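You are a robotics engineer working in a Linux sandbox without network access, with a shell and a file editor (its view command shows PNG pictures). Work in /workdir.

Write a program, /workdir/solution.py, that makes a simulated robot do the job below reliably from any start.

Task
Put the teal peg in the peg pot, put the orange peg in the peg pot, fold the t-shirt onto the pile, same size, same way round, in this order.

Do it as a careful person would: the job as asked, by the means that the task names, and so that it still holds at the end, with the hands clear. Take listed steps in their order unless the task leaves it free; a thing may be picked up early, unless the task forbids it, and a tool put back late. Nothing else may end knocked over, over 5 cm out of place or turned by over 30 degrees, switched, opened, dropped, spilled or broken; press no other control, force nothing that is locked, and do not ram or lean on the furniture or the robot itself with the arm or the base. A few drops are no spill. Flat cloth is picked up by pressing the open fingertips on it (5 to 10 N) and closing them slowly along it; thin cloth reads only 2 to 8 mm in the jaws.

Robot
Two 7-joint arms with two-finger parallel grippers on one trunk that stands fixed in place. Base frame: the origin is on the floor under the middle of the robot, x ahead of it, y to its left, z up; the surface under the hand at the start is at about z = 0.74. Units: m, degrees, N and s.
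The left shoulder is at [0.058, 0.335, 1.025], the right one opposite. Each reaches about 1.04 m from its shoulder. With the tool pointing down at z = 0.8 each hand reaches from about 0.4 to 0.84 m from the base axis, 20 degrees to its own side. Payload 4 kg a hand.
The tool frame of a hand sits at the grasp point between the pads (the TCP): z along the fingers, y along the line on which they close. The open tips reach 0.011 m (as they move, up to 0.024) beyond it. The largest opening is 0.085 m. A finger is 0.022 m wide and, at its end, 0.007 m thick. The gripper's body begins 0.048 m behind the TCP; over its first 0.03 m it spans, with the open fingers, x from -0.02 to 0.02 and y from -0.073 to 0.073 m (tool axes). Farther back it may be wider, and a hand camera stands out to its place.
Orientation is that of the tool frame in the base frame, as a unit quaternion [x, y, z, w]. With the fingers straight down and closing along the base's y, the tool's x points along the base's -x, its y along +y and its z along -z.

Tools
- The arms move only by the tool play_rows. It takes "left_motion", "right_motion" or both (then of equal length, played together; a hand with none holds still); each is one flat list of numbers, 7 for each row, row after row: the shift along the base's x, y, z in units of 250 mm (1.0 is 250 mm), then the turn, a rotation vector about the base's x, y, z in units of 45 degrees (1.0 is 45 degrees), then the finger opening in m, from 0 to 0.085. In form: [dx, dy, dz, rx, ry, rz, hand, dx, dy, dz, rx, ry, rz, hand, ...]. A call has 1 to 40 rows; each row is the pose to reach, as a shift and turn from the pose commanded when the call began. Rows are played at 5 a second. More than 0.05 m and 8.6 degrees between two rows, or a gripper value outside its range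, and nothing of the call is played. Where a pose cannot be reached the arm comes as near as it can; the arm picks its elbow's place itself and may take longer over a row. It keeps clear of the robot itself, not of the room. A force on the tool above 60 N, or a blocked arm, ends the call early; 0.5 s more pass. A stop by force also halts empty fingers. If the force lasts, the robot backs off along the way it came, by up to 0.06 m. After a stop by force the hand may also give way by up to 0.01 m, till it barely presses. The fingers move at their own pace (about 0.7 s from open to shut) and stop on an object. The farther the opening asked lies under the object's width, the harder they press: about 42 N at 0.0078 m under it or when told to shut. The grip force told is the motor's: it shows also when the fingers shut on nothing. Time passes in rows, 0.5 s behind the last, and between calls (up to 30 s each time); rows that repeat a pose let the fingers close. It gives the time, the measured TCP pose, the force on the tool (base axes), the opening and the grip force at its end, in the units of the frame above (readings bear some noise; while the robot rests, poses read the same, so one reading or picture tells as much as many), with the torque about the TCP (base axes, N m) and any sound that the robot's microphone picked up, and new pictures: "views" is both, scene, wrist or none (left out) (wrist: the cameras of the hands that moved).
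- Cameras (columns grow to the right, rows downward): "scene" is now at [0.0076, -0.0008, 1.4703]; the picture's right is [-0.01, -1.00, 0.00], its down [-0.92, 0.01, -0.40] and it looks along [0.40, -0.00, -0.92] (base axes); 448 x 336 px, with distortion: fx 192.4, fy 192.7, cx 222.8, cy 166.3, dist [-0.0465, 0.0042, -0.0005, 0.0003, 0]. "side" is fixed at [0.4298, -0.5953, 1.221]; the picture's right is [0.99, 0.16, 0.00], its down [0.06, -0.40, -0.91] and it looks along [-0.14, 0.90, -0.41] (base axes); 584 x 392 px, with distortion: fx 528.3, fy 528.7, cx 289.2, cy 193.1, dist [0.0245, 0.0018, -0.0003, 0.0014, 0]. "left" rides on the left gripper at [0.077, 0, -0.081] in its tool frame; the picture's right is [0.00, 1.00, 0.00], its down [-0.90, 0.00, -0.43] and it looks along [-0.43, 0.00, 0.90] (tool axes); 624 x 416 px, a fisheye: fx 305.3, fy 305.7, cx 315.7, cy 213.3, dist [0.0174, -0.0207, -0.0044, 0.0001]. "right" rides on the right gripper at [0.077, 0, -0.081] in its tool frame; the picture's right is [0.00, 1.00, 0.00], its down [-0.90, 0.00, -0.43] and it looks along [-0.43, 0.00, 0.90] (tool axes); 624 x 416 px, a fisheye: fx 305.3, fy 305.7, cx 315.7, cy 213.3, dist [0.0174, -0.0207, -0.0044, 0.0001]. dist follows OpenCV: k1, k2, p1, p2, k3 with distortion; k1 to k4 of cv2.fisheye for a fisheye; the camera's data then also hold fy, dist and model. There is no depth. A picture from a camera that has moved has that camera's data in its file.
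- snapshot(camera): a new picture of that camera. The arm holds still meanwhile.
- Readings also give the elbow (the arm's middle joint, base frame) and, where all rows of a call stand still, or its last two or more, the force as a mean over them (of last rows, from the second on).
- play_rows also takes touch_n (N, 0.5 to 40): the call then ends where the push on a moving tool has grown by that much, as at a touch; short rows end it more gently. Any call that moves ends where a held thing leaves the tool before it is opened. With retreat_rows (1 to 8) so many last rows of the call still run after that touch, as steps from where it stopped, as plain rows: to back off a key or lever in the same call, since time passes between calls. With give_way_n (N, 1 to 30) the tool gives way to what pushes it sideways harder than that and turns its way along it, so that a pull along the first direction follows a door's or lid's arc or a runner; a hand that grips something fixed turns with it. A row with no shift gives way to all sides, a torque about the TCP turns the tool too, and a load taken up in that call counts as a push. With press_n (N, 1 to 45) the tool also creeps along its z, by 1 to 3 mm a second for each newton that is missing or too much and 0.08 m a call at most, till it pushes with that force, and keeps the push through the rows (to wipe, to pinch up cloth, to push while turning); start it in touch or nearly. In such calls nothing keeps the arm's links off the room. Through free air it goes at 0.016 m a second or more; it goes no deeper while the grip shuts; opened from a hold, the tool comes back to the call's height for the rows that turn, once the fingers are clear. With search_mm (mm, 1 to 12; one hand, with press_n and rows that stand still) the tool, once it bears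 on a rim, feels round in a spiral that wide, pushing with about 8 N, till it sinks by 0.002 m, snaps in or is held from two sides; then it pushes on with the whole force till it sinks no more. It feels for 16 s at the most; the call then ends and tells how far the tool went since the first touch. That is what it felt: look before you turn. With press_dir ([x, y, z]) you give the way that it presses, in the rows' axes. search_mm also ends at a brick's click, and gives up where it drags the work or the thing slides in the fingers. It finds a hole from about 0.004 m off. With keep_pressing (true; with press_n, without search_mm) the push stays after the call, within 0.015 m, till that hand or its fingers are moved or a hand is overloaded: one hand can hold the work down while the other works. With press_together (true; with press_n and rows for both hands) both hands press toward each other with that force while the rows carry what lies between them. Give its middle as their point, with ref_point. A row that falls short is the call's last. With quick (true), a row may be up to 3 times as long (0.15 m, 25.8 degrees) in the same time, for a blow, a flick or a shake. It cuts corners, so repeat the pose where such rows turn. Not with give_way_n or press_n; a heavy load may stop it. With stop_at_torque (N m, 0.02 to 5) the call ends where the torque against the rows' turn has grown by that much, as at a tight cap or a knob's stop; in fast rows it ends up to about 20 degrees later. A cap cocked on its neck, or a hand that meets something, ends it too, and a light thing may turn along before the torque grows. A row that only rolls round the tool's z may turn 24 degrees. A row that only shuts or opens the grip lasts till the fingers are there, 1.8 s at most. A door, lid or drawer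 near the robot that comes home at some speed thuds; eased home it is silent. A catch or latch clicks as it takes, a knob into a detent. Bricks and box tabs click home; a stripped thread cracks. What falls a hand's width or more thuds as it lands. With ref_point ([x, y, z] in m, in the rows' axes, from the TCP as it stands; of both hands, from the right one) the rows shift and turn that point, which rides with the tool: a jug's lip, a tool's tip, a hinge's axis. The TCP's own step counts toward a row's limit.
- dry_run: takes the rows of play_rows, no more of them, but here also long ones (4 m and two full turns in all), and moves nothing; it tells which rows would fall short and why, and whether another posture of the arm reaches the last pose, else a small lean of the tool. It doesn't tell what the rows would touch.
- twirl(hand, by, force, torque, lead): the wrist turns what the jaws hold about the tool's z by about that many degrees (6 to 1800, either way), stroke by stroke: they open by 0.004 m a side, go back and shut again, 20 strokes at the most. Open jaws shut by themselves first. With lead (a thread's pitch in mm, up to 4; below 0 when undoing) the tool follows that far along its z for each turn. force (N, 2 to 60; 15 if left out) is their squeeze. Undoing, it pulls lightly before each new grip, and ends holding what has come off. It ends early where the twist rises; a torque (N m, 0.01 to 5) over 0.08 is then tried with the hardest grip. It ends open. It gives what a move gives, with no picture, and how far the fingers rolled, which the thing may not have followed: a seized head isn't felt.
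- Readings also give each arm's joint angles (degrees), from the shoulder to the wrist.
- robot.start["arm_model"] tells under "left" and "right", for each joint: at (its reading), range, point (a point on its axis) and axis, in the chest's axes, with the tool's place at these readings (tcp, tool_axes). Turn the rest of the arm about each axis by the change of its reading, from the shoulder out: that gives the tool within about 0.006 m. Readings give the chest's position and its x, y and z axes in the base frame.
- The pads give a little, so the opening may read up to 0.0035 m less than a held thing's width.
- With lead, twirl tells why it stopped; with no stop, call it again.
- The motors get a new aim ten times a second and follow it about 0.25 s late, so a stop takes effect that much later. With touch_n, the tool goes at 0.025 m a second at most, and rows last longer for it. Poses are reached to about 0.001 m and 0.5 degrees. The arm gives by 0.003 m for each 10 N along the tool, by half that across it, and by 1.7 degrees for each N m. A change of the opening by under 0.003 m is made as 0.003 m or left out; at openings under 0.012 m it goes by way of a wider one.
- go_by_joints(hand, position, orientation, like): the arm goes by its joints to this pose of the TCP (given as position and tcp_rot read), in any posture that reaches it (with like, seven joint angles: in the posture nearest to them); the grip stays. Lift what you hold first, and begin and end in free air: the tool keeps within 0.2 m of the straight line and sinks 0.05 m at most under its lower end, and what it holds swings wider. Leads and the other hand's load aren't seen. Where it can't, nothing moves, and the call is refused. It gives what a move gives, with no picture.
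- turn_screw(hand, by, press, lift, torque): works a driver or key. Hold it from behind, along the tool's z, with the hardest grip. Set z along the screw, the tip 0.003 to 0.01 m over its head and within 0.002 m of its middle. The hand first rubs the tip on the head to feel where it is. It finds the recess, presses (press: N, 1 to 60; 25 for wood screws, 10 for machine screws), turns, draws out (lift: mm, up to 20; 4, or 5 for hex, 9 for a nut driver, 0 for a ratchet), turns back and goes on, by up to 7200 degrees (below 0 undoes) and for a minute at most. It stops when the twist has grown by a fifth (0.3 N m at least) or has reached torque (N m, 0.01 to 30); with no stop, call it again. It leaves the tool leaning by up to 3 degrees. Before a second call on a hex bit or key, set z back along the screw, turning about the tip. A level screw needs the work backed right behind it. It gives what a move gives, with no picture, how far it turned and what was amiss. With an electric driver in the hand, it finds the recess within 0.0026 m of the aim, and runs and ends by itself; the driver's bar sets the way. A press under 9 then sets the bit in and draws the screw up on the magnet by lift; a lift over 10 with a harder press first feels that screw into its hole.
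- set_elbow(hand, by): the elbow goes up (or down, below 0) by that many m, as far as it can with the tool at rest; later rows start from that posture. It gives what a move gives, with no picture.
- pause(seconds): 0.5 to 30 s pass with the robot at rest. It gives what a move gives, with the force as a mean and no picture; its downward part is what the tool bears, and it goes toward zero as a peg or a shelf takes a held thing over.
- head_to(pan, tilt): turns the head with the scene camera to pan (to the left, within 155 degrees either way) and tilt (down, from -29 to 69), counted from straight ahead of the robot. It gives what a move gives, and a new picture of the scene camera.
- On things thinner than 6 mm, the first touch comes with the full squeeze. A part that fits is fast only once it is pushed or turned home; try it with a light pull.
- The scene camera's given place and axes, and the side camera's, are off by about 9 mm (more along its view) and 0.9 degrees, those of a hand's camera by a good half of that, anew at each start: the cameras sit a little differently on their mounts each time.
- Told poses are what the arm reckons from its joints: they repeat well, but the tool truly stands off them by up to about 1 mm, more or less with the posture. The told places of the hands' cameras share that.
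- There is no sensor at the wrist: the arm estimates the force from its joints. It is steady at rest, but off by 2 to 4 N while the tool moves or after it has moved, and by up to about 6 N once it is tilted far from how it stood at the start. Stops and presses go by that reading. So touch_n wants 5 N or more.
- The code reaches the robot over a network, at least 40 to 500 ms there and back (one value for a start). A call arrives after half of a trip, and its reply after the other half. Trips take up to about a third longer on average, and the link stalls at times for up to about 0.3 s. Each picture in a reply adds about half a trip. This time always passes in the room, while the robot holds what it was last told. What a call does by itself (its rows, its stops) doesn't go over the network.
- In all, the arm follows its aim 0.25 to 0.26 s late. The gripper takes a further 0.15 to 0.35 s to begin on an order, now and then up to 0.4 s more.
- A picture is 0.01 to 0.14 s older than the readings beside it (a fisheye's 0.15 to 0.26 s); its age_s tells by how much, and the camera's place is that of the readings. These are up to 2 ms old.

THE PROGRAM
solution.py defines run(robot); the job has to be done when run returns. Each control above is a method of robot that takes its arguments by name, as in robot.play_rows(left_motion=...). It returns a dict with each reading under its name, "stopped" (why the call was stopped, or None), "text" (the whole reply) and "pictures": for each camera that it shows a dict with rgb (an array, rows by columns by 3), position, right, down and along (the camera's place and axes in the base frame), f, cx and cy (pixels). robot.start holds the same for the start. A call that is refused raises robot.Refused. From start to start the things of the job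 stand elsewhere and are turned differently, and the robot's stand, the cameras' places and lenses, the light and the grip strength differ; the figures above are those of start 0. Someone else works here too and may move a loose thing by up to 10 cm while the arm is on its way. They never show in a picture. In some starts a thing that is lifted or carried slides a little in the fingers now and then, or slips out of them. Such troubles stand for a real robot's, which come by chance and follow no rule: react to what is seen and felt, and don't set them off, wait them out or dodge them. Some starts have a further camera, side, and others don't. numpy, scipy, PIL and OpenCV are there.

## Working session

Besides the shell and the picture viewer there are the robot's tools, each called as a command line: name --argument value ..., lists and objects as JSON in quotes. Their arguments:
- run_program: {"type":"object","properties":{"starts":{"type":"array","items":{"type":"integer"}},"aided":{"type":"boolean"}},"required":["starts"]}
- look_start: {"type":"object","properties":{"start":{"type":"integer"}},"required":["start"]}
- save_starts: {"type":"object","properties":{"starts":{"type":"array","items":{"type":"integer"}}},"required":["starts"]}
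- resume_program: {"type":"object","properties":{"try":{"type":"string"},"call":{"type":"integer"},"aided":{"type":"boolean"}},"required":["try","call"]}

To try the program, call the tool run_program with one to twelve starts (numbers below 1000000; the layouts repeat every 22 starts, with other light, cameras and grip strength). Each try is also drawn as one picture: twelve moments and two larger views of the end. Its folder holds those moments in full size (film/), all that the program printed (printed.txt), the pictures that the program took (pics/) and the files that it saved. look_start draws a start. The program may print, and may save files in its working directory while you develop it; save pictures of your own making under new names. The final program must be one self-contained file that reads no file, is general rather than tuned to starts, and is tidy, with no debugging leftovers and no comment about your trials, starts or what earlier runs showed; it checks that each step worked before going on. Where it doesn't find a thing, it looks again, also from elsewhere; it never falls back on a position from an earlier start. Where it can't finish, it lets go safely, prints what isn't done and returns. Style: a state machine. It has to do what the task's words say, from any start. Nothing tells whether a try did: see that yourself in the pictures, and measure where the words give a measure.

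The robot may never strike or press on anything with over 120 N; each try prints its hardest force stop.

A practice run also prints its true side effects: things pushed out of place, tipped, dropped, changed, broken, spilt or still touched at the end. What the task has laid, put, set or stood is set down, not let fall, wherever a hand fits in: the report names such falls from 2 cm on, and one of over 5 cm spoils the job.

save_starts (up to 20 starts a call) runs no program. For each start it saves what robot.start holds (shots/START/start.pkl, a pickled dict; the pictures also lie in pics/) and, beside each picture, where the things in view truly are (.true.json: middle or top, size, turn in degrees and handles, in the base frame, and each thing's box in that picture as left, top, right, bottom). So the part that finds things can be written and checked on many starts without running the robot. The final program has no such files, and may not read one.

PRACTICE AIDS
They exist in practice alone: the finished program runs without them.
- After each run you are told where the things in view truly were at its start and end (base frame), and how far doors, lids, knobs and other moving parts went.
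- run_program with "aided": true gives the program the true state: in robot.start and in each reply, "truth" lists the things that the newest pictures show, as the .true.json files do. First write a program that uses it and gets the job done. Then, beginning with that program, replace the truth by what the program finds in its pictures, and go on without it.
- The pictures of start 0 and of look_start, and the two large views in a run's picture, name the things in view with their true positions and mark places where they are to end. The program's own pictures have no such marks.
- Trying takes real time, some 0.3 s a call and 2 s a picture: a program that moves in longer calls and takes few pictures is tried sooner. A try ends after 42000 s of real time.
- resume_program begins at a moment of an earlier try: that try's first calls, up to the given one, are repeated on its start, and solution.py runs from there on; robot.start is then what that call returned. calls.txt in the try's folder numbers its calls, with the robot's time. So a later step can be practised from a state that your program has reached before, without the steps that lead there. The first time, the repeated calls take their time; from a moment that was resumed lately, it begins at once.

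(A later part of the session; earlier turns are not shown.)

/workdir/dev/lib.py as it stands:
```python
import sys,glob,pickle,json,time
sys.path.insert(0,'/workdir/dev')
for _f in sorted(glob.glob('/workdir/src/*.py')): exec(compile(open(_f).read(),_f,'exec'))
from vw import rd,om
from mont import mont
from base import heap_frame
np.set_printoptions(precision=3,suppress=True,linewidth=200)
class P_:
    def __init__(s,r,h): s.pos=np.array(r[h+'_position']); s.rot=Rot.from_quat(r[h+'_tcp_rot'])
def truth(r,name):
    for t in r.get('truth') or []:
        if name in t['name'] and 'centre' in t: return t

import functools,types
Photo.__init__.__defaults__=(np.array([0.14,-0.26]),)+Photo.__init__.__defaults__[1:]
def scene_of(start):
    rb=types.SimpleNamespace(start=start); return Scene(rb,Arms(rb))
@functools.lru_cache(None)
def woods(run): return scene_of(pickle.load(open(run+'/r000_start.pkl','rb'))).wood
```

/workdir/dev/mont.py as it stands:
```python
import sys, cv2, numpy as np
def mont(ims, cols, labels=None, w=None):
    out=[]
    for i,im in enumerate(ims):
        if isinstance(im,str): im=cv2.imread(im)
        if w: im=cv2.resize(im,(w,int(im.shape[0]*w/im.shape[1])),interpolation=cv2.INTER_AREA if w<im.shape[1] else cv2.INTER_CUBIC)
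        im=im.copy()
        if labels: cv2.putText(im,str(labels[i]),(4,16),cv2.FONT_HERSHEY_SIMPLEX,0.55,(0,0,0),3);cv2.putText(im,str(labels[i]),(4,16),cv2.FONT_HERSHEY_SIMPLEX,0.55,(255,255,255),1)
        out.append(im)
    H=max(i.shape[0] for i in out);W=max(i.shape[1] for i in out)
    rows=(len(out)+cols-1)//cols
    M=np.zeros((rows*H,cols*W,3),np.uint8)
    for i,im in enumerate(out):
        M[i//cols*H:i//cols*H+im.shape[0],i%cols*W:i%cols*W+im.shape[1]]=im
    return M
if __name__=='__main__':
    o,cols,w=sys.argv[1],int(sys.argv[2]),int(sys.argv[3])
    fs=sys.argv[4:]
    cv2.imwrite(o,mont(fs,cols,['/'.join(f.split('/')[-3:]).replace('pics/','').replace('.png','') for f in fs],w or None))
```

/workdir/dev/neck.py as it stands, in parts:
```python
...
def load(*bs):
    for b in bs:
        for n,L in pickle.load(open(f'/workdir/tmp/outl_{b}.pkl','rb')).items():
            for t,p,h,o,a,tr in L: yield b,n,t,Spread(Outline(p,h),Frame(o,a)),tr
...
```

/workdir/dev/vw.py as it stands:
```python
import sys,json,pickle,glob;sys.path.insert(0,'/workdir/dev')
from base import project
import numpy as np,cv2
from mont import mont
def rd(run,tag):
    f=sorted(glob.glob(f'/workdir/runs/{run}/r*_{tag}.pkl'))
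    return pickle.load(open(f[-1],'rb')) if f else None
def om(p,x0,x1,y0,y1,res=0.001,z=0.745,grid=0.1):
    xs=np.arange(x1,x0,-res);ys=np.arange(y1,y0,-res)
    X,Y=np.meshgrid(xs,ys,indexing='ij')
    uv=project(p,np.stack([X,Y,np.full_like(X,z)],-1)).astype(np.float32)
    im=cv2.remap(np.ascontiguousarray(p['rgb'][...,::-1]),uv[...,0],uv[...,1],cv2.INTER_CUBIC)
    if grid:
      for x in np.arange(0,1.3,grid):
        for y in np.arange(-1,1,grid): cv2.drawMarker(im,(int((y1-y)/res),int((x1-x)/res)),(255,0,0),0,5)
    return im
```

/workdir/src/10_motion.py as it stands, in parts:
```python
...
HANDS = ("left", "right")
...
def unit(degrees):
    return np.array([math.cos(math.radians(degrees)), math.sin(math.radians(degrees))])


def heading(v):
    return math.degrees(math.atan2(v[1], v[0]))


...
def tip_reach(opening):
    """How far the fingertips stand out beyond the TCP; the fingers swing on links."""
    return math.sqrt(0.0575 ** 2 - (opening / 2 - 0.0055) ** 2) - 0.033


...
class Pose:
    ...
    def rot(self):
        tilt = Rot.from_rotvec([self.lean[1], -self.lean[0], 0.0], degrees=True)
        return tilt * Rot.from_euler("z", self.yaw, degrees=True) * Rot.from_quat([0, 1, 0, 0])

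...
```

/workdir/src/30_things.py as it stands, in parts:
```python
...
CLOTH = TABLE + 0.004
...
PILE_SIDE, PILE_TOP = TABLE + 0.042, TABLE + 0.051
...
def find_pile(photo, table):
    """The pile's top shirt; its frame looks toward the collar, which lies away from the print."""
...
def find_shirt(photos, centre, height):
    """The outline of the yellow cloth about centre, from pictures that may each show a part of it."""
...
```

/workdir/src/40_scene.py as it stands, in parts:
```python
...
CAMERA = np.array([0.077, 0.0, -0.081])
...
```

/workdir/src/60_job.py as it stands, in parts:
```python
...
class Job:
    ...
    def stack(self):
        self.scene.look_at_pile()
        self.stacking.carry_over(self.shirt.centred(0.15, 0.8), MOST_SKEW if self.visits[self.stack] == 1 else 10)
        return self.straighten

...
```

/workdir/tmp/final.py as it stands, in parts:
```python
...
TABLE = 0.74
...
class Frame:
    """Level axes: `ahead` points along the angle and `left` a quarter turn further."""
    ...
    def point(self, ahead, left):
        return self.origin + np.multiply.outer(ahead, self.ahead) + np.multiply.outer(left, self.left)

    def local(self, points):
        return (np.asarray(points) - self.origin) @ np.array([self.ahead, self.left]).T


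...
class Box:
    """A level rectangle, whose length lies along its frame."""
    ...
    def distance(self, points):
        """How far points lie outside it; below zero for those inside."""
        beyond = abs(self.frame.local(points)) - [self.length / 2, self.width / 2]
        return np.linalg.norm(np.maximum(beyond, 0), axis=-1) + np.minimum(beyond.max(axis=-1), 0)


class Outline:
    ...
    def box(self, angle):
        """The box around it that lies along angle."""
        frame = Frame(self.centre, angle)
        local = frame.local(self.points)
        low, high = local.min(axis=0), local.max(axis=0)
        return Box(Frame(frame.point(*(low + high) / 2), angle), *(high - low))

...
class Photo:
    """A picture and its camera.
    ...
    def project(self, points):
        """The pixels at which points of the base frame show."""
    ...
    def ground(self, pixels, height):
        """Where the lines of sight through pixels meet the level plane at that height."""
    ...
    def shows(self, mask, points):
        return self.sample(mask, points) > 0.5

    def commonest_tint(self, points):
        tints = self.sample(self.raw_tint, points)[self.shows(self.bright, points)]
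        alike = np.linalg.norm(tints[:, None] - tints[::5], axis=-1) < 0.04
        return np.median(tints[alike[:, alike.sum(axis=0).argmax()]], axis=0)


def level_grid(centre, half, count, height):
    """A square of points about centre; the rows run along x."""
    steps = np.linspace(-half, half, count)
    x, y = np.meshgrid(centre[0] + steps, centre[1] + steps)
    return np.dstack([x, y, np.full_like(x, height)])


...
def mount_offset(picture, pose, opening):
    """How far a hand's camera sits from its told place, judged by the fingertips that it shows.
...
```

run_program --starts '[200,201,202,203,204,205,206,207,208,209,210,211]'

```text
start 200: the program ran to its end; ended at 327 s after 107 calls; force stops 0; side effects: none; picture: runs/017_start200/film.png
truly, at the start (base frame, m): teal peg middle [0.346, 0.082, 0.748], turned 167.0 degrees; peg pot top [0.616, 0.165, 0.75], turned -85.0 degrees; orange peg middle [0.478, 0.106, 0.754], turned -52.0 degrees; yellow t-shirt middle [0.473, -0.146, 0.775], its own corners (two of the hem, then the upper outer ends) [[0.427, -0.145, 0.743], [0.466, -0.157, 0.741], [0.507, -0.224, 0.741], [0.468, -0.042, 0.741]], the middle of its top edge [0.527, -0.139, 0.746], 20% lying open; peg mat middle [0.552, 0.159, 0.743], turned -85.0 degrees; peg pot middle [0.616, 0.165, 0.766], turned -85.0 degrees
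truly, at the end (base frame, m): teal peg middle [0.616, 0.186, 0.758], turned -175.0 degrees; peg pot top [0.617, 0.165, 0.75], turned -85.0 degrees; orange peg middle [0.62, 0.146, 0.758], turned 4.0 degrees; yellow t-shirt middle [0.492, -0.559, 0.806], its own corners (two of the hem, then the upper outer ends) [[0.569, -0.55, 0.794], [0.559, -0.595, 0.8], [0.516, -0.54, 0.802], [0.492, -0.589, 0.811]], the middle of its top edge [0.596, -0.59, 0.792], 26% lying open; folded blue t-shirt middle [0.499, -0.565, 0.78], turned -111.0 degrees; folded green t-shirt middle [0.508, -0.562, 0.759], turned -113.0 degrees; clothes board middle [0.506, -0.563, 0.744], turned -112.0 degrees
Not done: the t-shirt isn't folded neatly on the pile

start 201: the program ran to its end; ended at 334 s after 107 calls; force stops 0; side effects: none; picture: runs/017_start201/film.png
truly, at the start (base frame, m): teal peg middle [0.359, 0.001, 0.754], turned 110.0 degrees; peg pot top [0.52, 0.089, 0.75], turned -85.0 degrees; orange peg middle [0.418, 0.08, 0.754], turned -91.0 degrees; yellow t-shirt middle [0.365, -0.263, 0.775], its own corners (two of the hem, then the upper outer ends) [[0.319, -0.264, 0.743], [0.359, -0.275, 0.741], [0.404, -0.339, 0.741], [0.355, -0.159, 0.741]], the middle of its top edge [0.419, -0.254, 0.746], 20% lying open; peg pot middle [0.52, 0.089, 0.766], turned -85.0 degrees; peg mat middle [0.455, 0.083, 0.743], turned -85.0 degrees
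truly, at the end (base frame, m): teal peg middle [0.513, 0.111, 0.758], turned -174.0 degrees; peg pot top [0.52, 0.089, 0.75], turned -85.0 degrees; orange peg middle [0.525, 0.072, 0.758], turned 5.0 degrees; yellow t-shirt middle [0.344, -0.621, 0.806], its own corners (two of the hem, then the upper outer ends) [[0.414, -0.571, 0.803], [0.415, -0.639, 0.803], [0.35, -0.593, 0.805], [0.353, -0.652, 0.812]], the middle of its top edge [0.456, -0.622, 0.792], 24% lying open; folded blue t-shirt middle [0.35, -0.618, 0.78], turned -89.0 degrees; folded green t-shirt middle [0.36, -0.614, 0.759], turned -92.0 degrees; clothes board middle [0.355, -0.613, 0.744], turned -90.0 degrees

start 202: the program ran to its end; ended at 353 s after 104 calls; force stops 0; side effects: none; picture: runs/017_start202/film.png
truly, at the start (base frame, m): teal peg middle [0.415, 0.171, 0.753], turned 37.0 degrees; peg pot top [0.614, 0.183, 0.75], turned -89.0 degrees; orange peg middle [0.512, 0.181, 0.754], turned -95.0 degrees; yellow t-shirt middle [0.531, -0.216, 0.775], its own corners (two of the hem, then the upper outer ends) [[0.485, -0.207, 0.743], [0.522, -0.226, 0.741], [0.552, -0.299, 0.741], [0.543, -0.112, 0.741]], the middle of its top edge [0.586, -0.219, 0.746], 20% lying open; peg mat middle [0.549, 0.182, 0.743], turned -89.0 degrees; peg pot middle [0.614, 0.183, 0.766], turned -89.0 degrees
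truly, at the end (base frame, m): teal peg middle [0.617, 0.204, 0.758], turned 1.0 degrees; peg pot top [0.614, 0.183, 0.75], turned -89.0 degrees; orange peg middle [0.616, 0.162, 0.758], turned 180.0 degrees; yellow t-shirt middle [0.49, -0.553, 0.805], its own corners (two of the hem, then the upper outer ends) [[0.546, -0.518, 0.8], [0.57, -0.561, 0.808], [0.49, -0.499, 0.8], [0.484, -0.526, 0.805]], the middle of its top edge [0.593, -0.526, 0.792], 26% lying open; folded blue t-shirt middle [0.5, -0.55, 0.78], turned -72.0 degrees; folded green t-shirt middle [0.509, -0.54, 0.759], turned -74.0 degrees; clothes board middle [0.503, -0.544, 0.744], turned -73.0 degrees

start 203: the program ran to its end; ended at 343 s after 103 calls; force stops 0; side effects: none; picture: runs/017_start203/film.png
truly, at the start (base frame, m): teal peg middle [0.309, 0.285, 0.748], turned -93.0 degrees; peg pot top [0.547, 0.261, 0.75], turned -101.0 degrees; orange peg middle [0.424, 0.214, 0.754], turned -83.0 degrees; yellow t-shirt middle [0.495, 0.035, 0.775], its own corners (two of the hem, then the upper outer ends) [[0.451, 0.047, 0.743], [0.486, 0.026, 0.741], [0.511, -0.049, 0.741], [0.515, 0.138, 0.741]], the middle of its top edge [0.55, 0.029, 0.746], 20% lying open; peg mat middle [0.483, 0.274, 0.743], turned -101.0 degrees; peg pot middle [0.547, 0.261, 0.766], turned -101.0 degrees
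truly, at the end (base frame, m): teal peg middle [0.552, 0.288, 0.758], turned 168.0 degrees; peg pot top [0.547, 0.261, 0.75], turned -101.0 degrees; orange peg middle [0.544, 0.242, 0.758], turned -11.0 degrees; yellow t-shirt middle [0.504, -0.373, 0.806], its own corners (two of the hem, then the upper outer ends) [[0.583, -0.339, 0.805], [0.604, -0.372, 0.797], [0.495, -0.366, 0.809], [0.529, -0.404, 0.81]], the middle of its top edge [0.607, -0.341, 0.793], 23% lying open; folded blue t-shirt middle [0.513, -0.375, 0.78], turned -75.0 degrees; folded green t-shirt middle [0.522, -0.363, 0.759], turned -78.0 degrees; clothes board middle [0.516, -0.37, 0.744], turned -77.0 degrees; peg mat middle [0.483, 0.274, 0.743], turned -101.0 degrees; peg pot middle [0.547, 0.261, 0.766], turned -101.0 degrees

start 204: the program ran to its end; ended at 285 s after 97 calls; force stops 0; side effects: none; picture: runs/017_start204/film.png
truly, at the start (base frame, m): teal peg middle [0.403, 0.175, 0.754], turned 16.0 degrees; peg pot top [0.51, 0.222, 0.75], turned -96.0 degrees; orange peg middle [0.261, 0.206, 0.748], turned 77.0 degrees; yellow t-shirt middle [0.442, -0.054, 0.775], its own corners (two of the hem, then the upper outer ends) [[0.398, -0.04, 0.743], [0.433, -0.063, 0.741], [0.454, -0.138, 0.741], [0.466, 0.048, 0.741]], the middle of its top edge [0.497, -0.062, 0.746], 21% lying open; peg pot middle [0.51, 0.222, 0.766], turned -96.0 degrees; peg mat middle [0.445, 0.228, 0.743], turned -96.0 degrees; boot dryer key middle [0.886, 0.64, 0.93], slid to -0.0 (shut 0.0, open 0.004)
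truly, at the end (base frame, m): teal peg middle [0.515, 0.242, 0.758], turned -5.0 degrees; peg pot top [0.51, 0.222, 0.75], turned -96.0 degrees; orange peg middle [0.511, 0.205, 0.758], turned -9.0 degrees; yellow t-shirt middle [0.497, -0.495, 0.806], its own corners (two of the hem, then the upper outer ends) [[0.607, -0.504, 0.801], [0.548, -0.561, 0.796], [0.499, -0.53, 0.805], [0.465, -0.464, 0.799]], the middle of its top edge [0.606, -0.503, 0.812], 26% lying open; folded blue t-shirt middle [0.507, -0.496, 0.78], turned -111.0 degrees; folded green t-shirt middle [0.517, -0.493, 0.759], turned -114.0 degrees; clothes board middle [0.514, -0.494, 0.744], turned -112.0 degrees; peg mat middle [0.445, 0.228, 0.743], turned -96.0 degrees
truly, parts that move: boot dryer key slides from 0 (shut) to 4 (open) mm: -0 at the start, -0 to -0 on the way, -0 at the end
Not done: the t-shirt isn't folded neatly on the pile

start 205: the program ran to its end; ended at 297 s after 98 calls; force stops 0; side effects: none; picture: runs/017_start205/film.png
truly, at the start (base frame, m): teal peg middle [0.393, 0.145, 0.752], turned 154.0 degrees; peg pot top [0.599, 0.168, 0.75], turned -86.0 degrees; orange peg middle [0.467, 0.083, 0.754], turned -76.0 degrees; yellow t-shirt middle [0.451, -0.126, 0.775], its own corners (two of the hem, then the upper outer ends) [[0.405, -0.124, 0.743], [0.445, -0.137, 0.741], [0.485, -0.204, 0.741], [0.449, -0.021, 0.741]], the middle of its top edge [0.506, -0.12, 0.746], 20% lying open; peg mat middle [0.534, 0.164, 0.743], turned -86.0 degrees; peg pot middle [0.599, 0.168, 0.766], turned -86.0 degrees; folded blue t-shirt middle [0.544, -0.567, 0.78], turned -116.0 degrees; folded green t-shirt middle [0.553, -0.563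, 0.759], turned -118.0 degrees
truly, at the end (base frame, m): teal peg middle [0.604, 0.187, 0.758], turned -179.0 degrees; peg pot top [0.603, 0.168, 0.75], turned -89.0 degrees; orange peg middle [0.604, 0.147, 0.758], turned 1.0 degrees; yellow t-shirt middle [0.533, -0.566, 0.807], its own corners (two of the hem, then the upper outer ends) [[0.615, -0.57, 0.8], [0.606, -0.613, 0.801], [0.518, -0.564, 0.802], [0.538, -0.601, 0.816]], the middle of its top edge [0.629, -0.609, 0.792], 24% lying open; folded blue t-shirt middle [0.544, -0.567, 0.78], turned -116.0 degrees; folded green t-shirt middle [0.553, -0.563, 0.759], turned -118.0 degrees; clothes board middle [0.551, -0.565, 0.744], turned -117.0 degrees

start 206: the program ran to its end; ended at 294 s after 97 calls; force stops 0; side effects: none; picture: runs/017_start206/film.png
truly, at the start (base frame, m): teal peg middle [0.381, 0.177, 0.754], turned -6.0 degrees; peg pot top [0.544, 0.236, 0.75], turned -80.0 degrees; orange peg middle [0.443, 0.219, 0.754], turned -86.0 degrees; yellow t-shirt middle [0.416, -0.095, 0.775], its own corners (two of the hem, then the upper outer ends) [[0.372, -0.106, 0.743], [0.413, -0.108, 0.741], [0.471, -0.161, 0.741], [0.383, 0.004, 0.741]], the middle of its top edge [0.467, -0.074, 0.746], 21% lying open; peg pot middle [0.544, 0.236, 0.766], turned -80.0 degrees; peg mat middle [0.48, 0.225, 0.743], turned -80.0 degrees
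truly, at the end (base frame, m): teal peg middle [0.543, 0.251, 0.758], turned 10.0 degrees; peg pot top [0.544, 0.236, 0.75], turned -80.0 degrees; orange peg middle [0.549, 0.214, 0.758], turned -172.0 degrees; yellow t-shirt middle [0.542, -0.513, 0.806], its own corners (two of the hem, then the upper outer ends) [[0.618, -0.515, 0.801], [0.608, -0.561, 0.807], [0.543, -0.47, 0.808], [0.567, -0.538, 0.803]], the middle of its top edge [0.647, -0.539, 0.795], 25% lying open; folded blue t-shirt middle [0.552, -0.519, 0.78], turned -104.0 degrees; folded green t-shirt middle [0.561, -0.519, 0.759], turned -107.0 degrees; clothes board middle [0.558, -0.516, 0.744], turned -106.0 degrees

start 207: the program ran to its end; ended at 357 s after 115 calls; force stops 0; side effects: none; picture: runs/017_start207/film.png
truly, at the start (base frame, m): teal peg middle [0.589, 0.119, 0.754], turned -25.0 degrees; peg pot top [0.718, 0.106, 0.75], turned -87.0 degrees; orange peg middle [0.456, 0.129, 0.748], turned -166.0 degrees; yellow t-shirt middle [0.685, -0.176, 0.775], its own corners (two of the hem, then the upper outer ends) [[0.64, -0.189, 0.743], [0.682, -0.189, 0.741], [0.742, -0.239, 0.741], [0.648, -0.078, 0.741]], the middle of its top edge [0.735, -0.153, 0.746], 21% lying open; peg mat middle [0.653, 0.102, 0.743], turned -87.0 degrees; peg pot middle [0.718, 0.106, 0.766], turned -87.0 degrees
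truly, at the end (base frame, m): teal peg middle [0.719, 0.128, 0.758], turned 3.0 degrees; peg pot top [0.718, 0.106, 0.75], turned -87.0 degrees; orange peg middle [0.721, 0.086, 0.758], turned -175.0 degrees; yellow t-shirt middle [0.63, -0.554, 0.806], its own corners (two of the hem, then the upper outer ends) [[0.688, -0.521, 0.8], [0.712, -0.561, 0.801], [0.617, -0.541, 0.806], [0.65, -0.575, 0.809]], the middle of its top edge [0.745, -0.548, 0.792], 25% lying open; folded blue t-shirt middle [0.651, -0.544, 0.78], turned -82.0 degrees; folded green t-shirt middle [0.663, -0.533, 0.759], turned -84.0 degrees; clothes board middle [0.656, -0.539, 0.744], turned -83.0 degrees

start 208: the program ran to its end; ended at 338 s after 103 calls; force stops 0; side effects: none; picture: runs/017_start208/film.png
truly, at the start (base frame, m): teal peg middle [0.47, 0.166, 0.748], turned -97.0 degrees; peg pot top [0.722, 0.18, 0.75], turned -93.0 degrees; orange peg middle [0.6, 0.158, 0.754], turned -3.0 degrees; yellow t-shirt middle [0.631, -0.176, 0.775], its own corners (two of the hem, then the upper outer ends) [[0.589, -0.194, 0.743], [0.63, -0.189, 0.741], [0.695, -0.233, 0.741], [0.584, -0.083, 0.741]], the middle of its top edge [0.679, -0.148, 0.746], 21% lying open; peg mat middle [0.657, 0.184, 0.743], turned -93.0 degrees; peg pot middle [0.722, 0.18, 0.766], turned -93.0 degrees
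truly, at the end (base frame, m): teal peg middle [0.727, 0.199, 0.758], turned 176.0 degrees; peg pot top [0.723, 0.18, 0.75], turned -93.0 degrees; orange peg middle [0.723, 0.157, 0.758], turned -5.0 degrees; yellow t-shirt middle [0.579, -0.545, 0.805], its own corners (two of the hem, then the upper outer ends) [[0.639, -0.489, 0.796], [0.64, -0.513, 0.799], [0.567, -0.515, 0.808], [0.607, -0.565, 0.807]], the middle of its top edge [0.678, -0.487, 0.792], 26% lying open; folded blue t-shirt middle [0.592, -0.532, 0.78], turned -63.0 degrees; folded green t-shirt middle [0.599, -0.527, 0.759], turned -66.0 degrees; clothes board middle [0.595, -0.526, 0.744], turned -64.0 degrees

start 209: the program ran to its end; ended at 386 s after 115 calls; force stops 0; side effects: none; picture: runs/017_start209/film.png
truly, at the start (base frame, m): teal peg middle [0.318, -0.009, 0.748], turned 2.0 degrees; peg pot top [0.572, 0.084, 0.75], turned -110.0 degrees; orange peg middle [0.447, 0.032, 0.752], turned -118.0 degrees; yellow t-shirt middle [0.503, -0.225, 0.775], its own corners (two of the hem, then the upper outer ends) [[0.458, -0.238, 0.743], [0.5, -0.238, 0.741], [0.559, -0.289, 0.741], [0.467, -0.127, 0.741]], the middle of its top edge [0.553, -0.203, 0.746], 21% lying open; peg mat middle [0.511, 0.106, 0.743], turned -110.0 degrees; peg pot middle [0.572, 0.084, 0.766], turned -110.0 degrees; folded blue t-shirt middle [0.517, -0.669, 0.78], turned -114.0 degrees; folded green t-shirt middle [0.526, -0.664, 0.759], turned -117.0 degrees; clothes board middle [0.523, -0.667, 0.744], turned -116.0 degrees
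truly, at the end (base frame, m): teal peg middle [0.582, 0.103, 0.758], turned -22.0 degrees; peg pot top [0.572, 0.084, 0.75], turned -110.0 degrees; orange peg middle [0.569, 0.064, 0.758], turned 161.0 degrees; yellow t-shirt middle [0.51, -0.658, 0.805], its own corners (two of the hem, then the upper outer ends) [[0.589, -0.674, 0.797], [0.575, -0.696, 0.8], [0.507, -0.685, 0.801], [0.522, -0.679, 0.82]], the middle of its top edge [0.61, -0.702, 0.792], 25% lying open; folded blue t-shirt middle [0.517, -0.669, 0.78], turned -114.0 degrees; folded green t-shirt middle [0.526, -0.664, 0.759], turned -117.0 degrees; clothes board middle [0.523, -0.667, 0.744], turned -116.0 degrees

start 210: the program ran to its end; ended at 443 s after 137 calls; force stops 0; side effects: none; picture: runs/017_start210/film.png
truly, at the start (base frame, m): teal peg middle [0.521, 0.165, 0.751], turned 37.0 degrees; peg pot top [0.741, 0.161, 0.75], turned -107.0 degrees; orange peg middle [0.607, 0.12, 0.753], turned 81.0 degrees; yellow t-shirt middle [0.653, -0.033, 0.775], its own corners (two of the hem, then the upper outer ends) [[0.607, -0.036, 0.743], [0.648, -0.045, 0.741], [0.695, -0.108, 0.741], [0.639, 0.07, 0.741]], the middle of its top edge [0.707, -0.022, 0.746], 21% lying open; peg mat middle [0.679, 0.18, 0.743], turned -107.0 degrees
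truly, at the end (base frame, m): teal peg middle [0.744, 0.177, 0.758], turned -19.0 degrees; peg pot top [0.736, 0.16, 0.75], turned -109.0 degrees; orange peg middle [0.727, 0.139, 0.758], turned -18.0 degrees; yellow t-shirt middle [0.641, -0.129, 0.748], its own corners (two of the hem, then the upper outer ends) [[0.543, 0.081, 0.744], [0.416, -0.107, 0.725], [0.603, -0.279, 0.75], [0.829, 0.005, 0.756]], the middle of its top edge [0.82, -0.246, 0.744], 80% lying open
Giving up: the shirt can't be found
Not done: the t-shirt isn't folded neatly on the pile

start 211: the program ran to its end; ended at 321 s after 96 calls; force stops 0; side effects: none; picture: runs/017_start211/film.png
truly, at the start (base frame, m): teal peg middle [0.409, 0.132, 0.748], turned -31.0 degrees; peg pot top [0.687, 0.137, 0.75], turned -113.0 degrees; orange peg middle [0.559, 0.107, 0.754], turned 95.0 degrees; yellow t-shirt middle [0.539, -0.116, 0.775], its own corners (two of the hem, then the upper outer ends) [[0.496, -0.132, 0.743], [0.537, -0.129, 0.741], [0.6, -0.176, 0.741], [0.496, -0.021, 0.741]], the middle of its top edge [0.588, -0.09, 0.746], 21% lying open; peg mat middle [0.627, 0.162, 0.743], turned -113.0 degrees; peg pot middle [0.687, 0.137, 0.766], turned -113.0 degrees
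truly, at the end (base frame, m): teal peg middle [0.696, 0.156, 0.758], turned -24.0 degrees; peg pot top [0.687, 0.137, 0.75], turned -113.0 degrees; orange peg middle [0.683, 0.12, 0.758], turned 160.0 degrees; yellow t-shirt middle [0.547, -0.483, 0.805], its own corners (two of the hem, then the upper outer ends) [[0.626, -0.46, 0.798], [0.62, -0.51, 0.799], [0.553, -0.432, 0.8], [0.534, -0.48, 0.8]], the middle of its top edge [0.661, -0.464, 0.792], 25% lying open; folded blue t-shirt middle [0.558, -0.483, 0.78], turned -80.0 degrees; folded green t-shirt middle [0.569, -0.471, 0.759], turned -83.0 degrees; clothes board middle [0.562, -0.477, 0.744], turned -82.0 degrees
```

```bash
cd /workdir; cat > dev/ev.py <<'E'
# evaluation from pics/ alone: ev.py BATCH [starts] cols [stages]
import sys,os; sys.path.insert(0,'/workdir/dev')
from lib import *
MOUNT=np.array([[0,1,0],[-.9028,0,-.4301],[-.4301,0,.9028]])
def pic(f):
    d=json.load(open(f[:-4]+'.json')); d['rgb']=cv2.imread(f)[...,::-1].copy(); return d
def pose_of(d):
    A=np.array([d['right'],d['down'],d['along']]); R=Rot.from_matrix(A.T@MOUNT); return types.SimpleNamespace(rot=R,pos=np.array(d['position'])-R.apply(CAMERA))
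class Run:
    def __init__(s,b,n):
        s.dir=f'/workdir/runs/{b}_start{n}'; s.looks={}
        for f in sorted(glob.glob(s.dir+'/pics/*.png')):
            k,c=os.path.basename(f)[:-4].split('_')
            if c in HANDS: s.looks.setdefault(int(k),{})[c]=f
        P={h:pic(s.looks[0][h]) for h in HANDS}; u=np.mean([pose_of(P[h]).pos for h in HANDS],0)[:2]; g=level_grid(u+.15*unit(heading(u)),.28,45,TABLE)
        s.wood={h:Photo(P[h]).commonest_tint(g) for h in HANDS}; s.off={}
        for h in HANDS:
            c=[]
            for k in [k for k in s.looks if k and h in s.looks[k]][:4]:
                d=pic(s.looks[k][h]); c.append(mount_offset(d,pose_of(d),.085))
                if c[-1][1]>.3: break
            s.off[h]=max(c,key=lambda t:t[1])[0]
    def photos(s,k):
        out=[]
        for h,f in s.looks[k].items():
            d=pic(f); p=pose_of(d); out.append(Photo(d,s.wood[h],s.off[h],p.pos+p.rot.apply([.011,0,tip_reach(.085)])))
        return out
def view(phs,fr,z,half,res):
    a,l=np.meshgrid(np.arange(half,-half,-res),np.arange(half,-half,-res),indexing='ij'); P3=np.dstack([fr.point(a,l),np.full_like(a,z)])
    im=np.zeros(a.shape+(3,),np.uint8); best=np.full(a.shape,9.)
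    for ph in phs:
        uv=ph.project(P3).astype(np.float32); I=cv2.remap(np.ascontiguousarray(ph.data['rgb'][...,::-1]),uv[...,0],uv[...,1],cv2.INTER_CUBIC)
        d=np.linalg.norm(P3[...,:2]-ph.position[:2],axis=-1)+3*~ph.shows(ph.clear,P3); k=d<best; im[k]=I[k]; best[k]=d[k]
    return im,lambda q:np.round(np.stack([half-np.asarray(q)[...,1],half-np.asarray(q)[...,0]],-1)/res).astype(np.int32)
ANY=Box(Frame(np.zeros(2),0),9,9); mm=lambda v:np.round(np.array(v)*1000).astype(int).tolist()
if __name__=='__main__':
  ims=[];lab=[]; mode=sys.argv[4] if len(sys.argv)>4 else 'end'
  for n in eval(sys.argv[2]):
    R=Run(sys.argv[1],n); two=[k for k in R.looks if k and len(R.looks[k])==2]
    if mode!='end':
        for k in (two if mode=='all' else [two[i] for i in eval(mode)]):
            phs=R.photos(k); c=np.mean([p.ground([[p.data['cx'],p.data['cy']*.6]],TABLE)[0] for p in phs],0); o=find_shirt(phs,c,CLOTH); c=o.centre if o else c
            ims.append(view(phs,Frame(c,0),.746,.28,.00175)[0]); lab.append(f'{n} {k}')
        continue
    pile=None; ends=[]
    for k in [k for k in R.looks if k>two[-1] and 'right' in R.looks[k]]:
        phs=R.photos(k); o=pile and find_shirt(phs,pile.centre,PILE_TOP+.012)
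        if o and pile.distance(o.centre)<0: ends.append((k,phs,o))
        else: pile=find_pile(phs[0],ANY) or pile
    if not ends: print(n,'not on the pile'); continue
    for k,phs,o in ends:
        b=o.box(pile.frame.angle); L=pile.frame.local(o.points); lo,hi=L.min(0),L.max(0); h=np.array([pile.length,pile.width])/2
        print(n,'looks',len(two),'pile',mm(2*h),'size',mm([b.length,b.width]),'overhang back/collar',mm([-lo[0]-h[0],hi[0]-h[0]]),'right/left',mm([-lo[1]-h[1],hi[1]-h[1]]),'fill',round(o.area/b.length/b.width,2))
    im,px=view(phs,pile.frame,.803,.16,.001); cv2.polylines(im,[px(np.array([[1,1],[1,-1],[-1,-1],[-1,1]])*h)],True,(255,0,0),1); ims.append(im); lab.append(f'{n}')
  cv2.imwrite('/workdir/tmp/a.png',mont(ims,int(sys.argv[3]),lab))
E
python dev/ev.py 017 "range(200,212)" 4
```

```text
200 looks 7 pile [220, 181] size [225, 215] overhang back/collar [-2, 8] right/left [12, 23] fill 0.81
201 looks 6 pile [217, 180] size [225, 186] overhang back/collar [-1, 8] right/left [4, 2] fill 0.85
202 looks 7 pile [216, 180] size [226, 196] overhang back/collar [6, 4] right/left [7, 9] fill 0.85
203 looks 7 pile [217, 180] size [219, 186] overhang back/collar [0, 2] right/left [-2, 8] fill 0.84
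204 looks 6 pile [217, 179] size [224, 215] overhang back/collar [3, 5] right/left [15, 21] fill 0.8
205 looks 6 pile [219, 180] size [221, 188] overhang back/collar [1, 1] right/left [4, 3] fill 0.83
206 looks 6 pile [217, 179] size [224, 193] overhang back/collar [3, 4] right/left [1, 13] fill 0.84
207 looks 8 pile [219, 181] size [238, 190] overhang back/collar [12, 7] right/left [11, -2] fill 0.82
208 looks 7 pile [219, 181] size [236, 194] overhang back/collar [6, 11] right/left [8, 4] fill 0.85
209 looks 8 pile [219, 180] size [222, 175] overhang back/collar [5, -2] right/left [-16, 11] fill 0.9
210 not on the pile
211 looks 6 pile [218, 181] size [226, 189] overhang back/collar [2, 6] right/left [2, 6] fill 0.88
```

View /workdir/tmp/a.png

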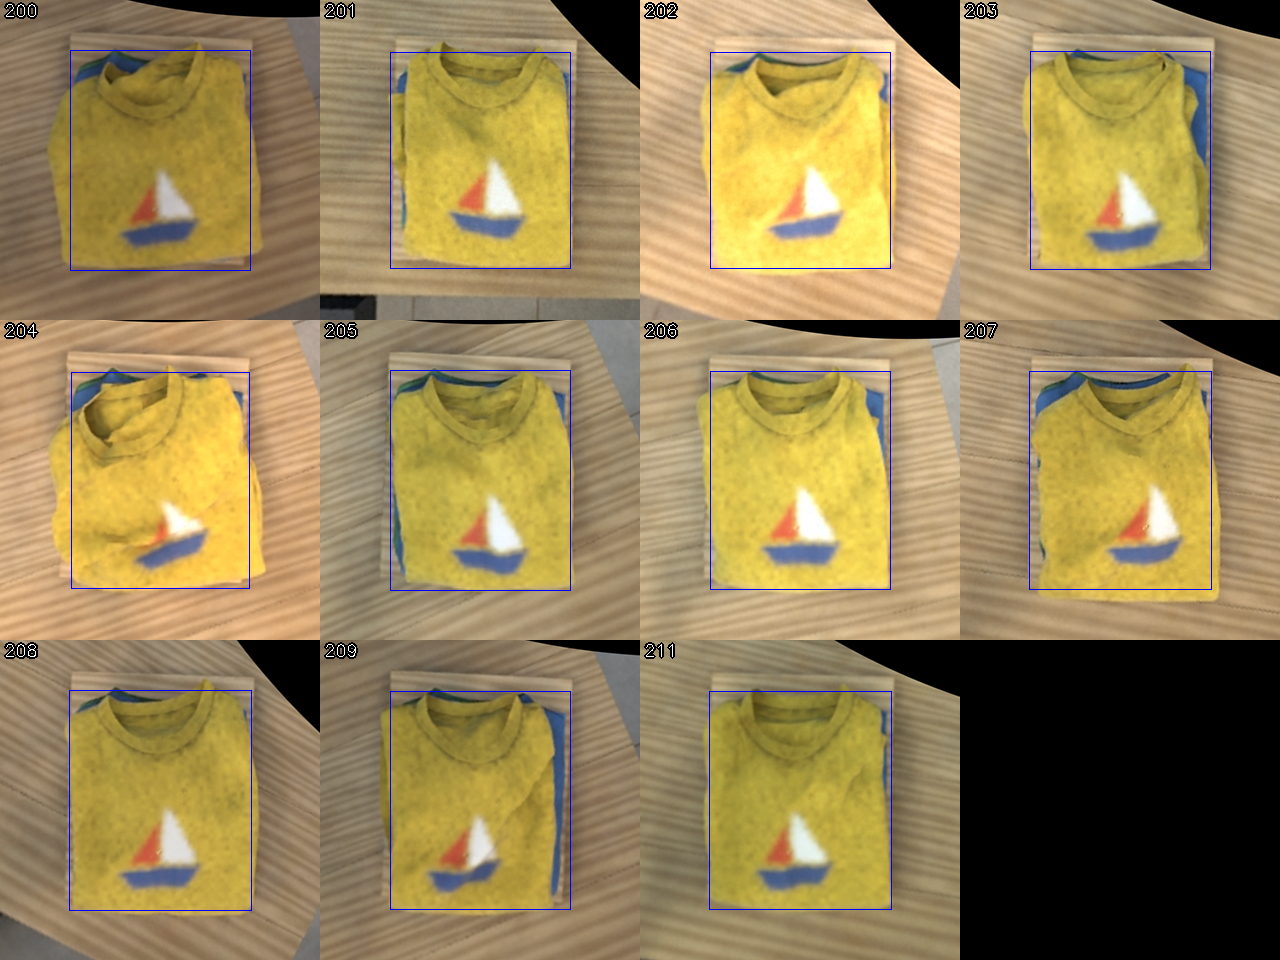

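View /workdir/runs/017_start210/film.png

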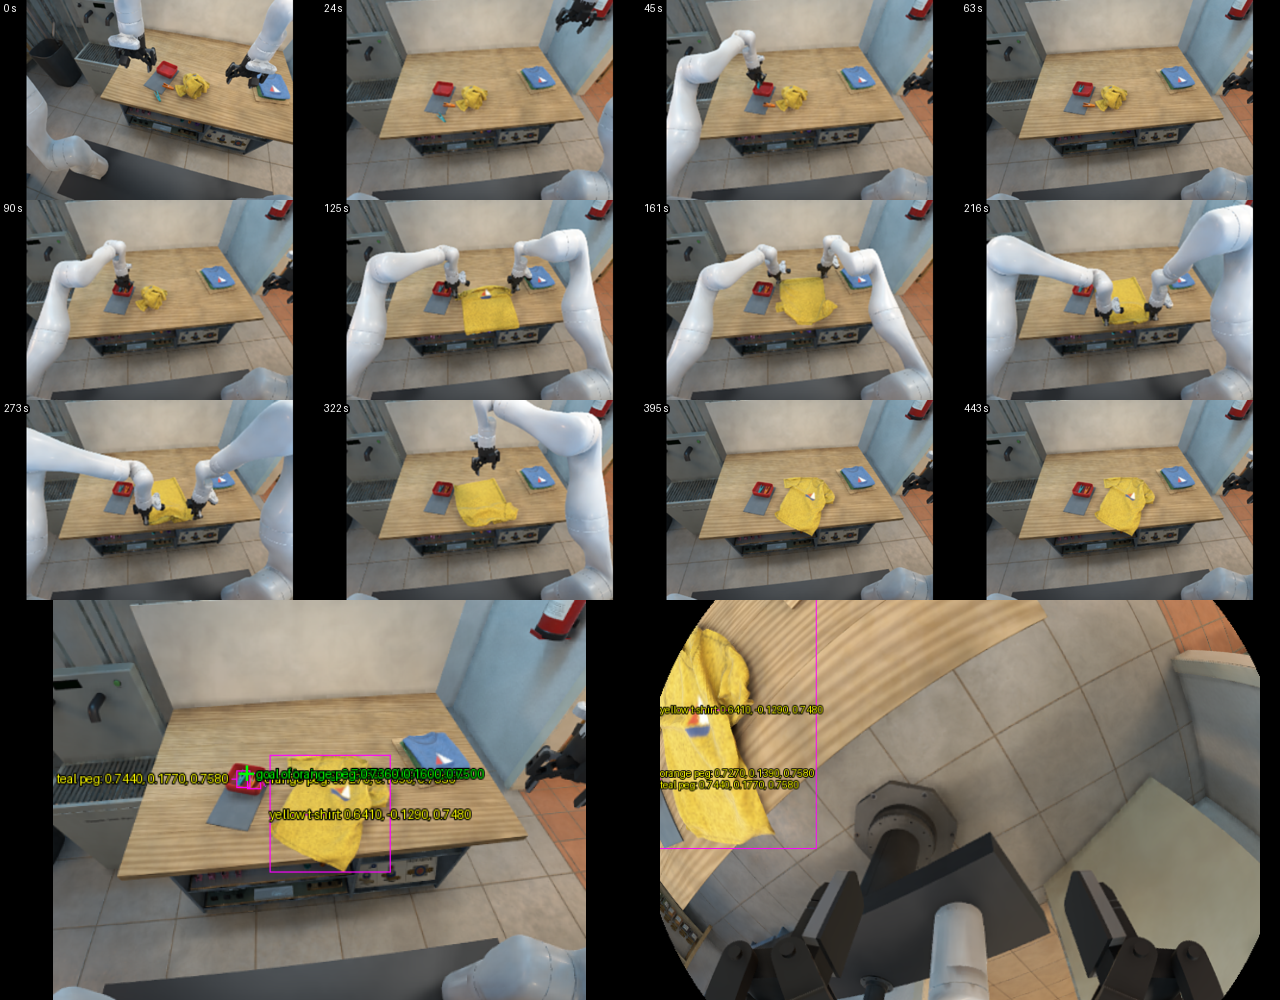

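```bash
cd /workdir; python dev/ev.py 017 "[200,204,210]" 7 all; ls runs/017_start210/pics | grep png | tr '\n' ' '
```

```text
000_left.png 000_right.png 000_scene.png 000_side.png 006_scene.png 007_right.png 008_right.png 010_right.png 013_left.png 014_left.png 027_left.png 028_left.png 029_left.png 032_scene.png 033_left.png 034_left.png 036_left.png 037_left.png 049_left.png 050_left.png 053_right.png 064_left.png 064_right.png 078_left.png 078_right.png 087_left.png 087_right.png 096_left.png 096_right.png 105_left.png 105_right.png 114_left.png 114_right.png 124_left.png 124_right.png 128_right.png 129_right.png 130_right.png 132_right.png 141_left.png 141_right.png 149_left.png 149_right.png 152_right.png 153_right.png 155_scene.png 156_right.png 157_right.png 159_left.png 160_left.png 161_left.png 162_left.png 165_scene.png 166_right.png 167_right.png 169_left.png 170_left.png 171_left.png 172_left.png 
```

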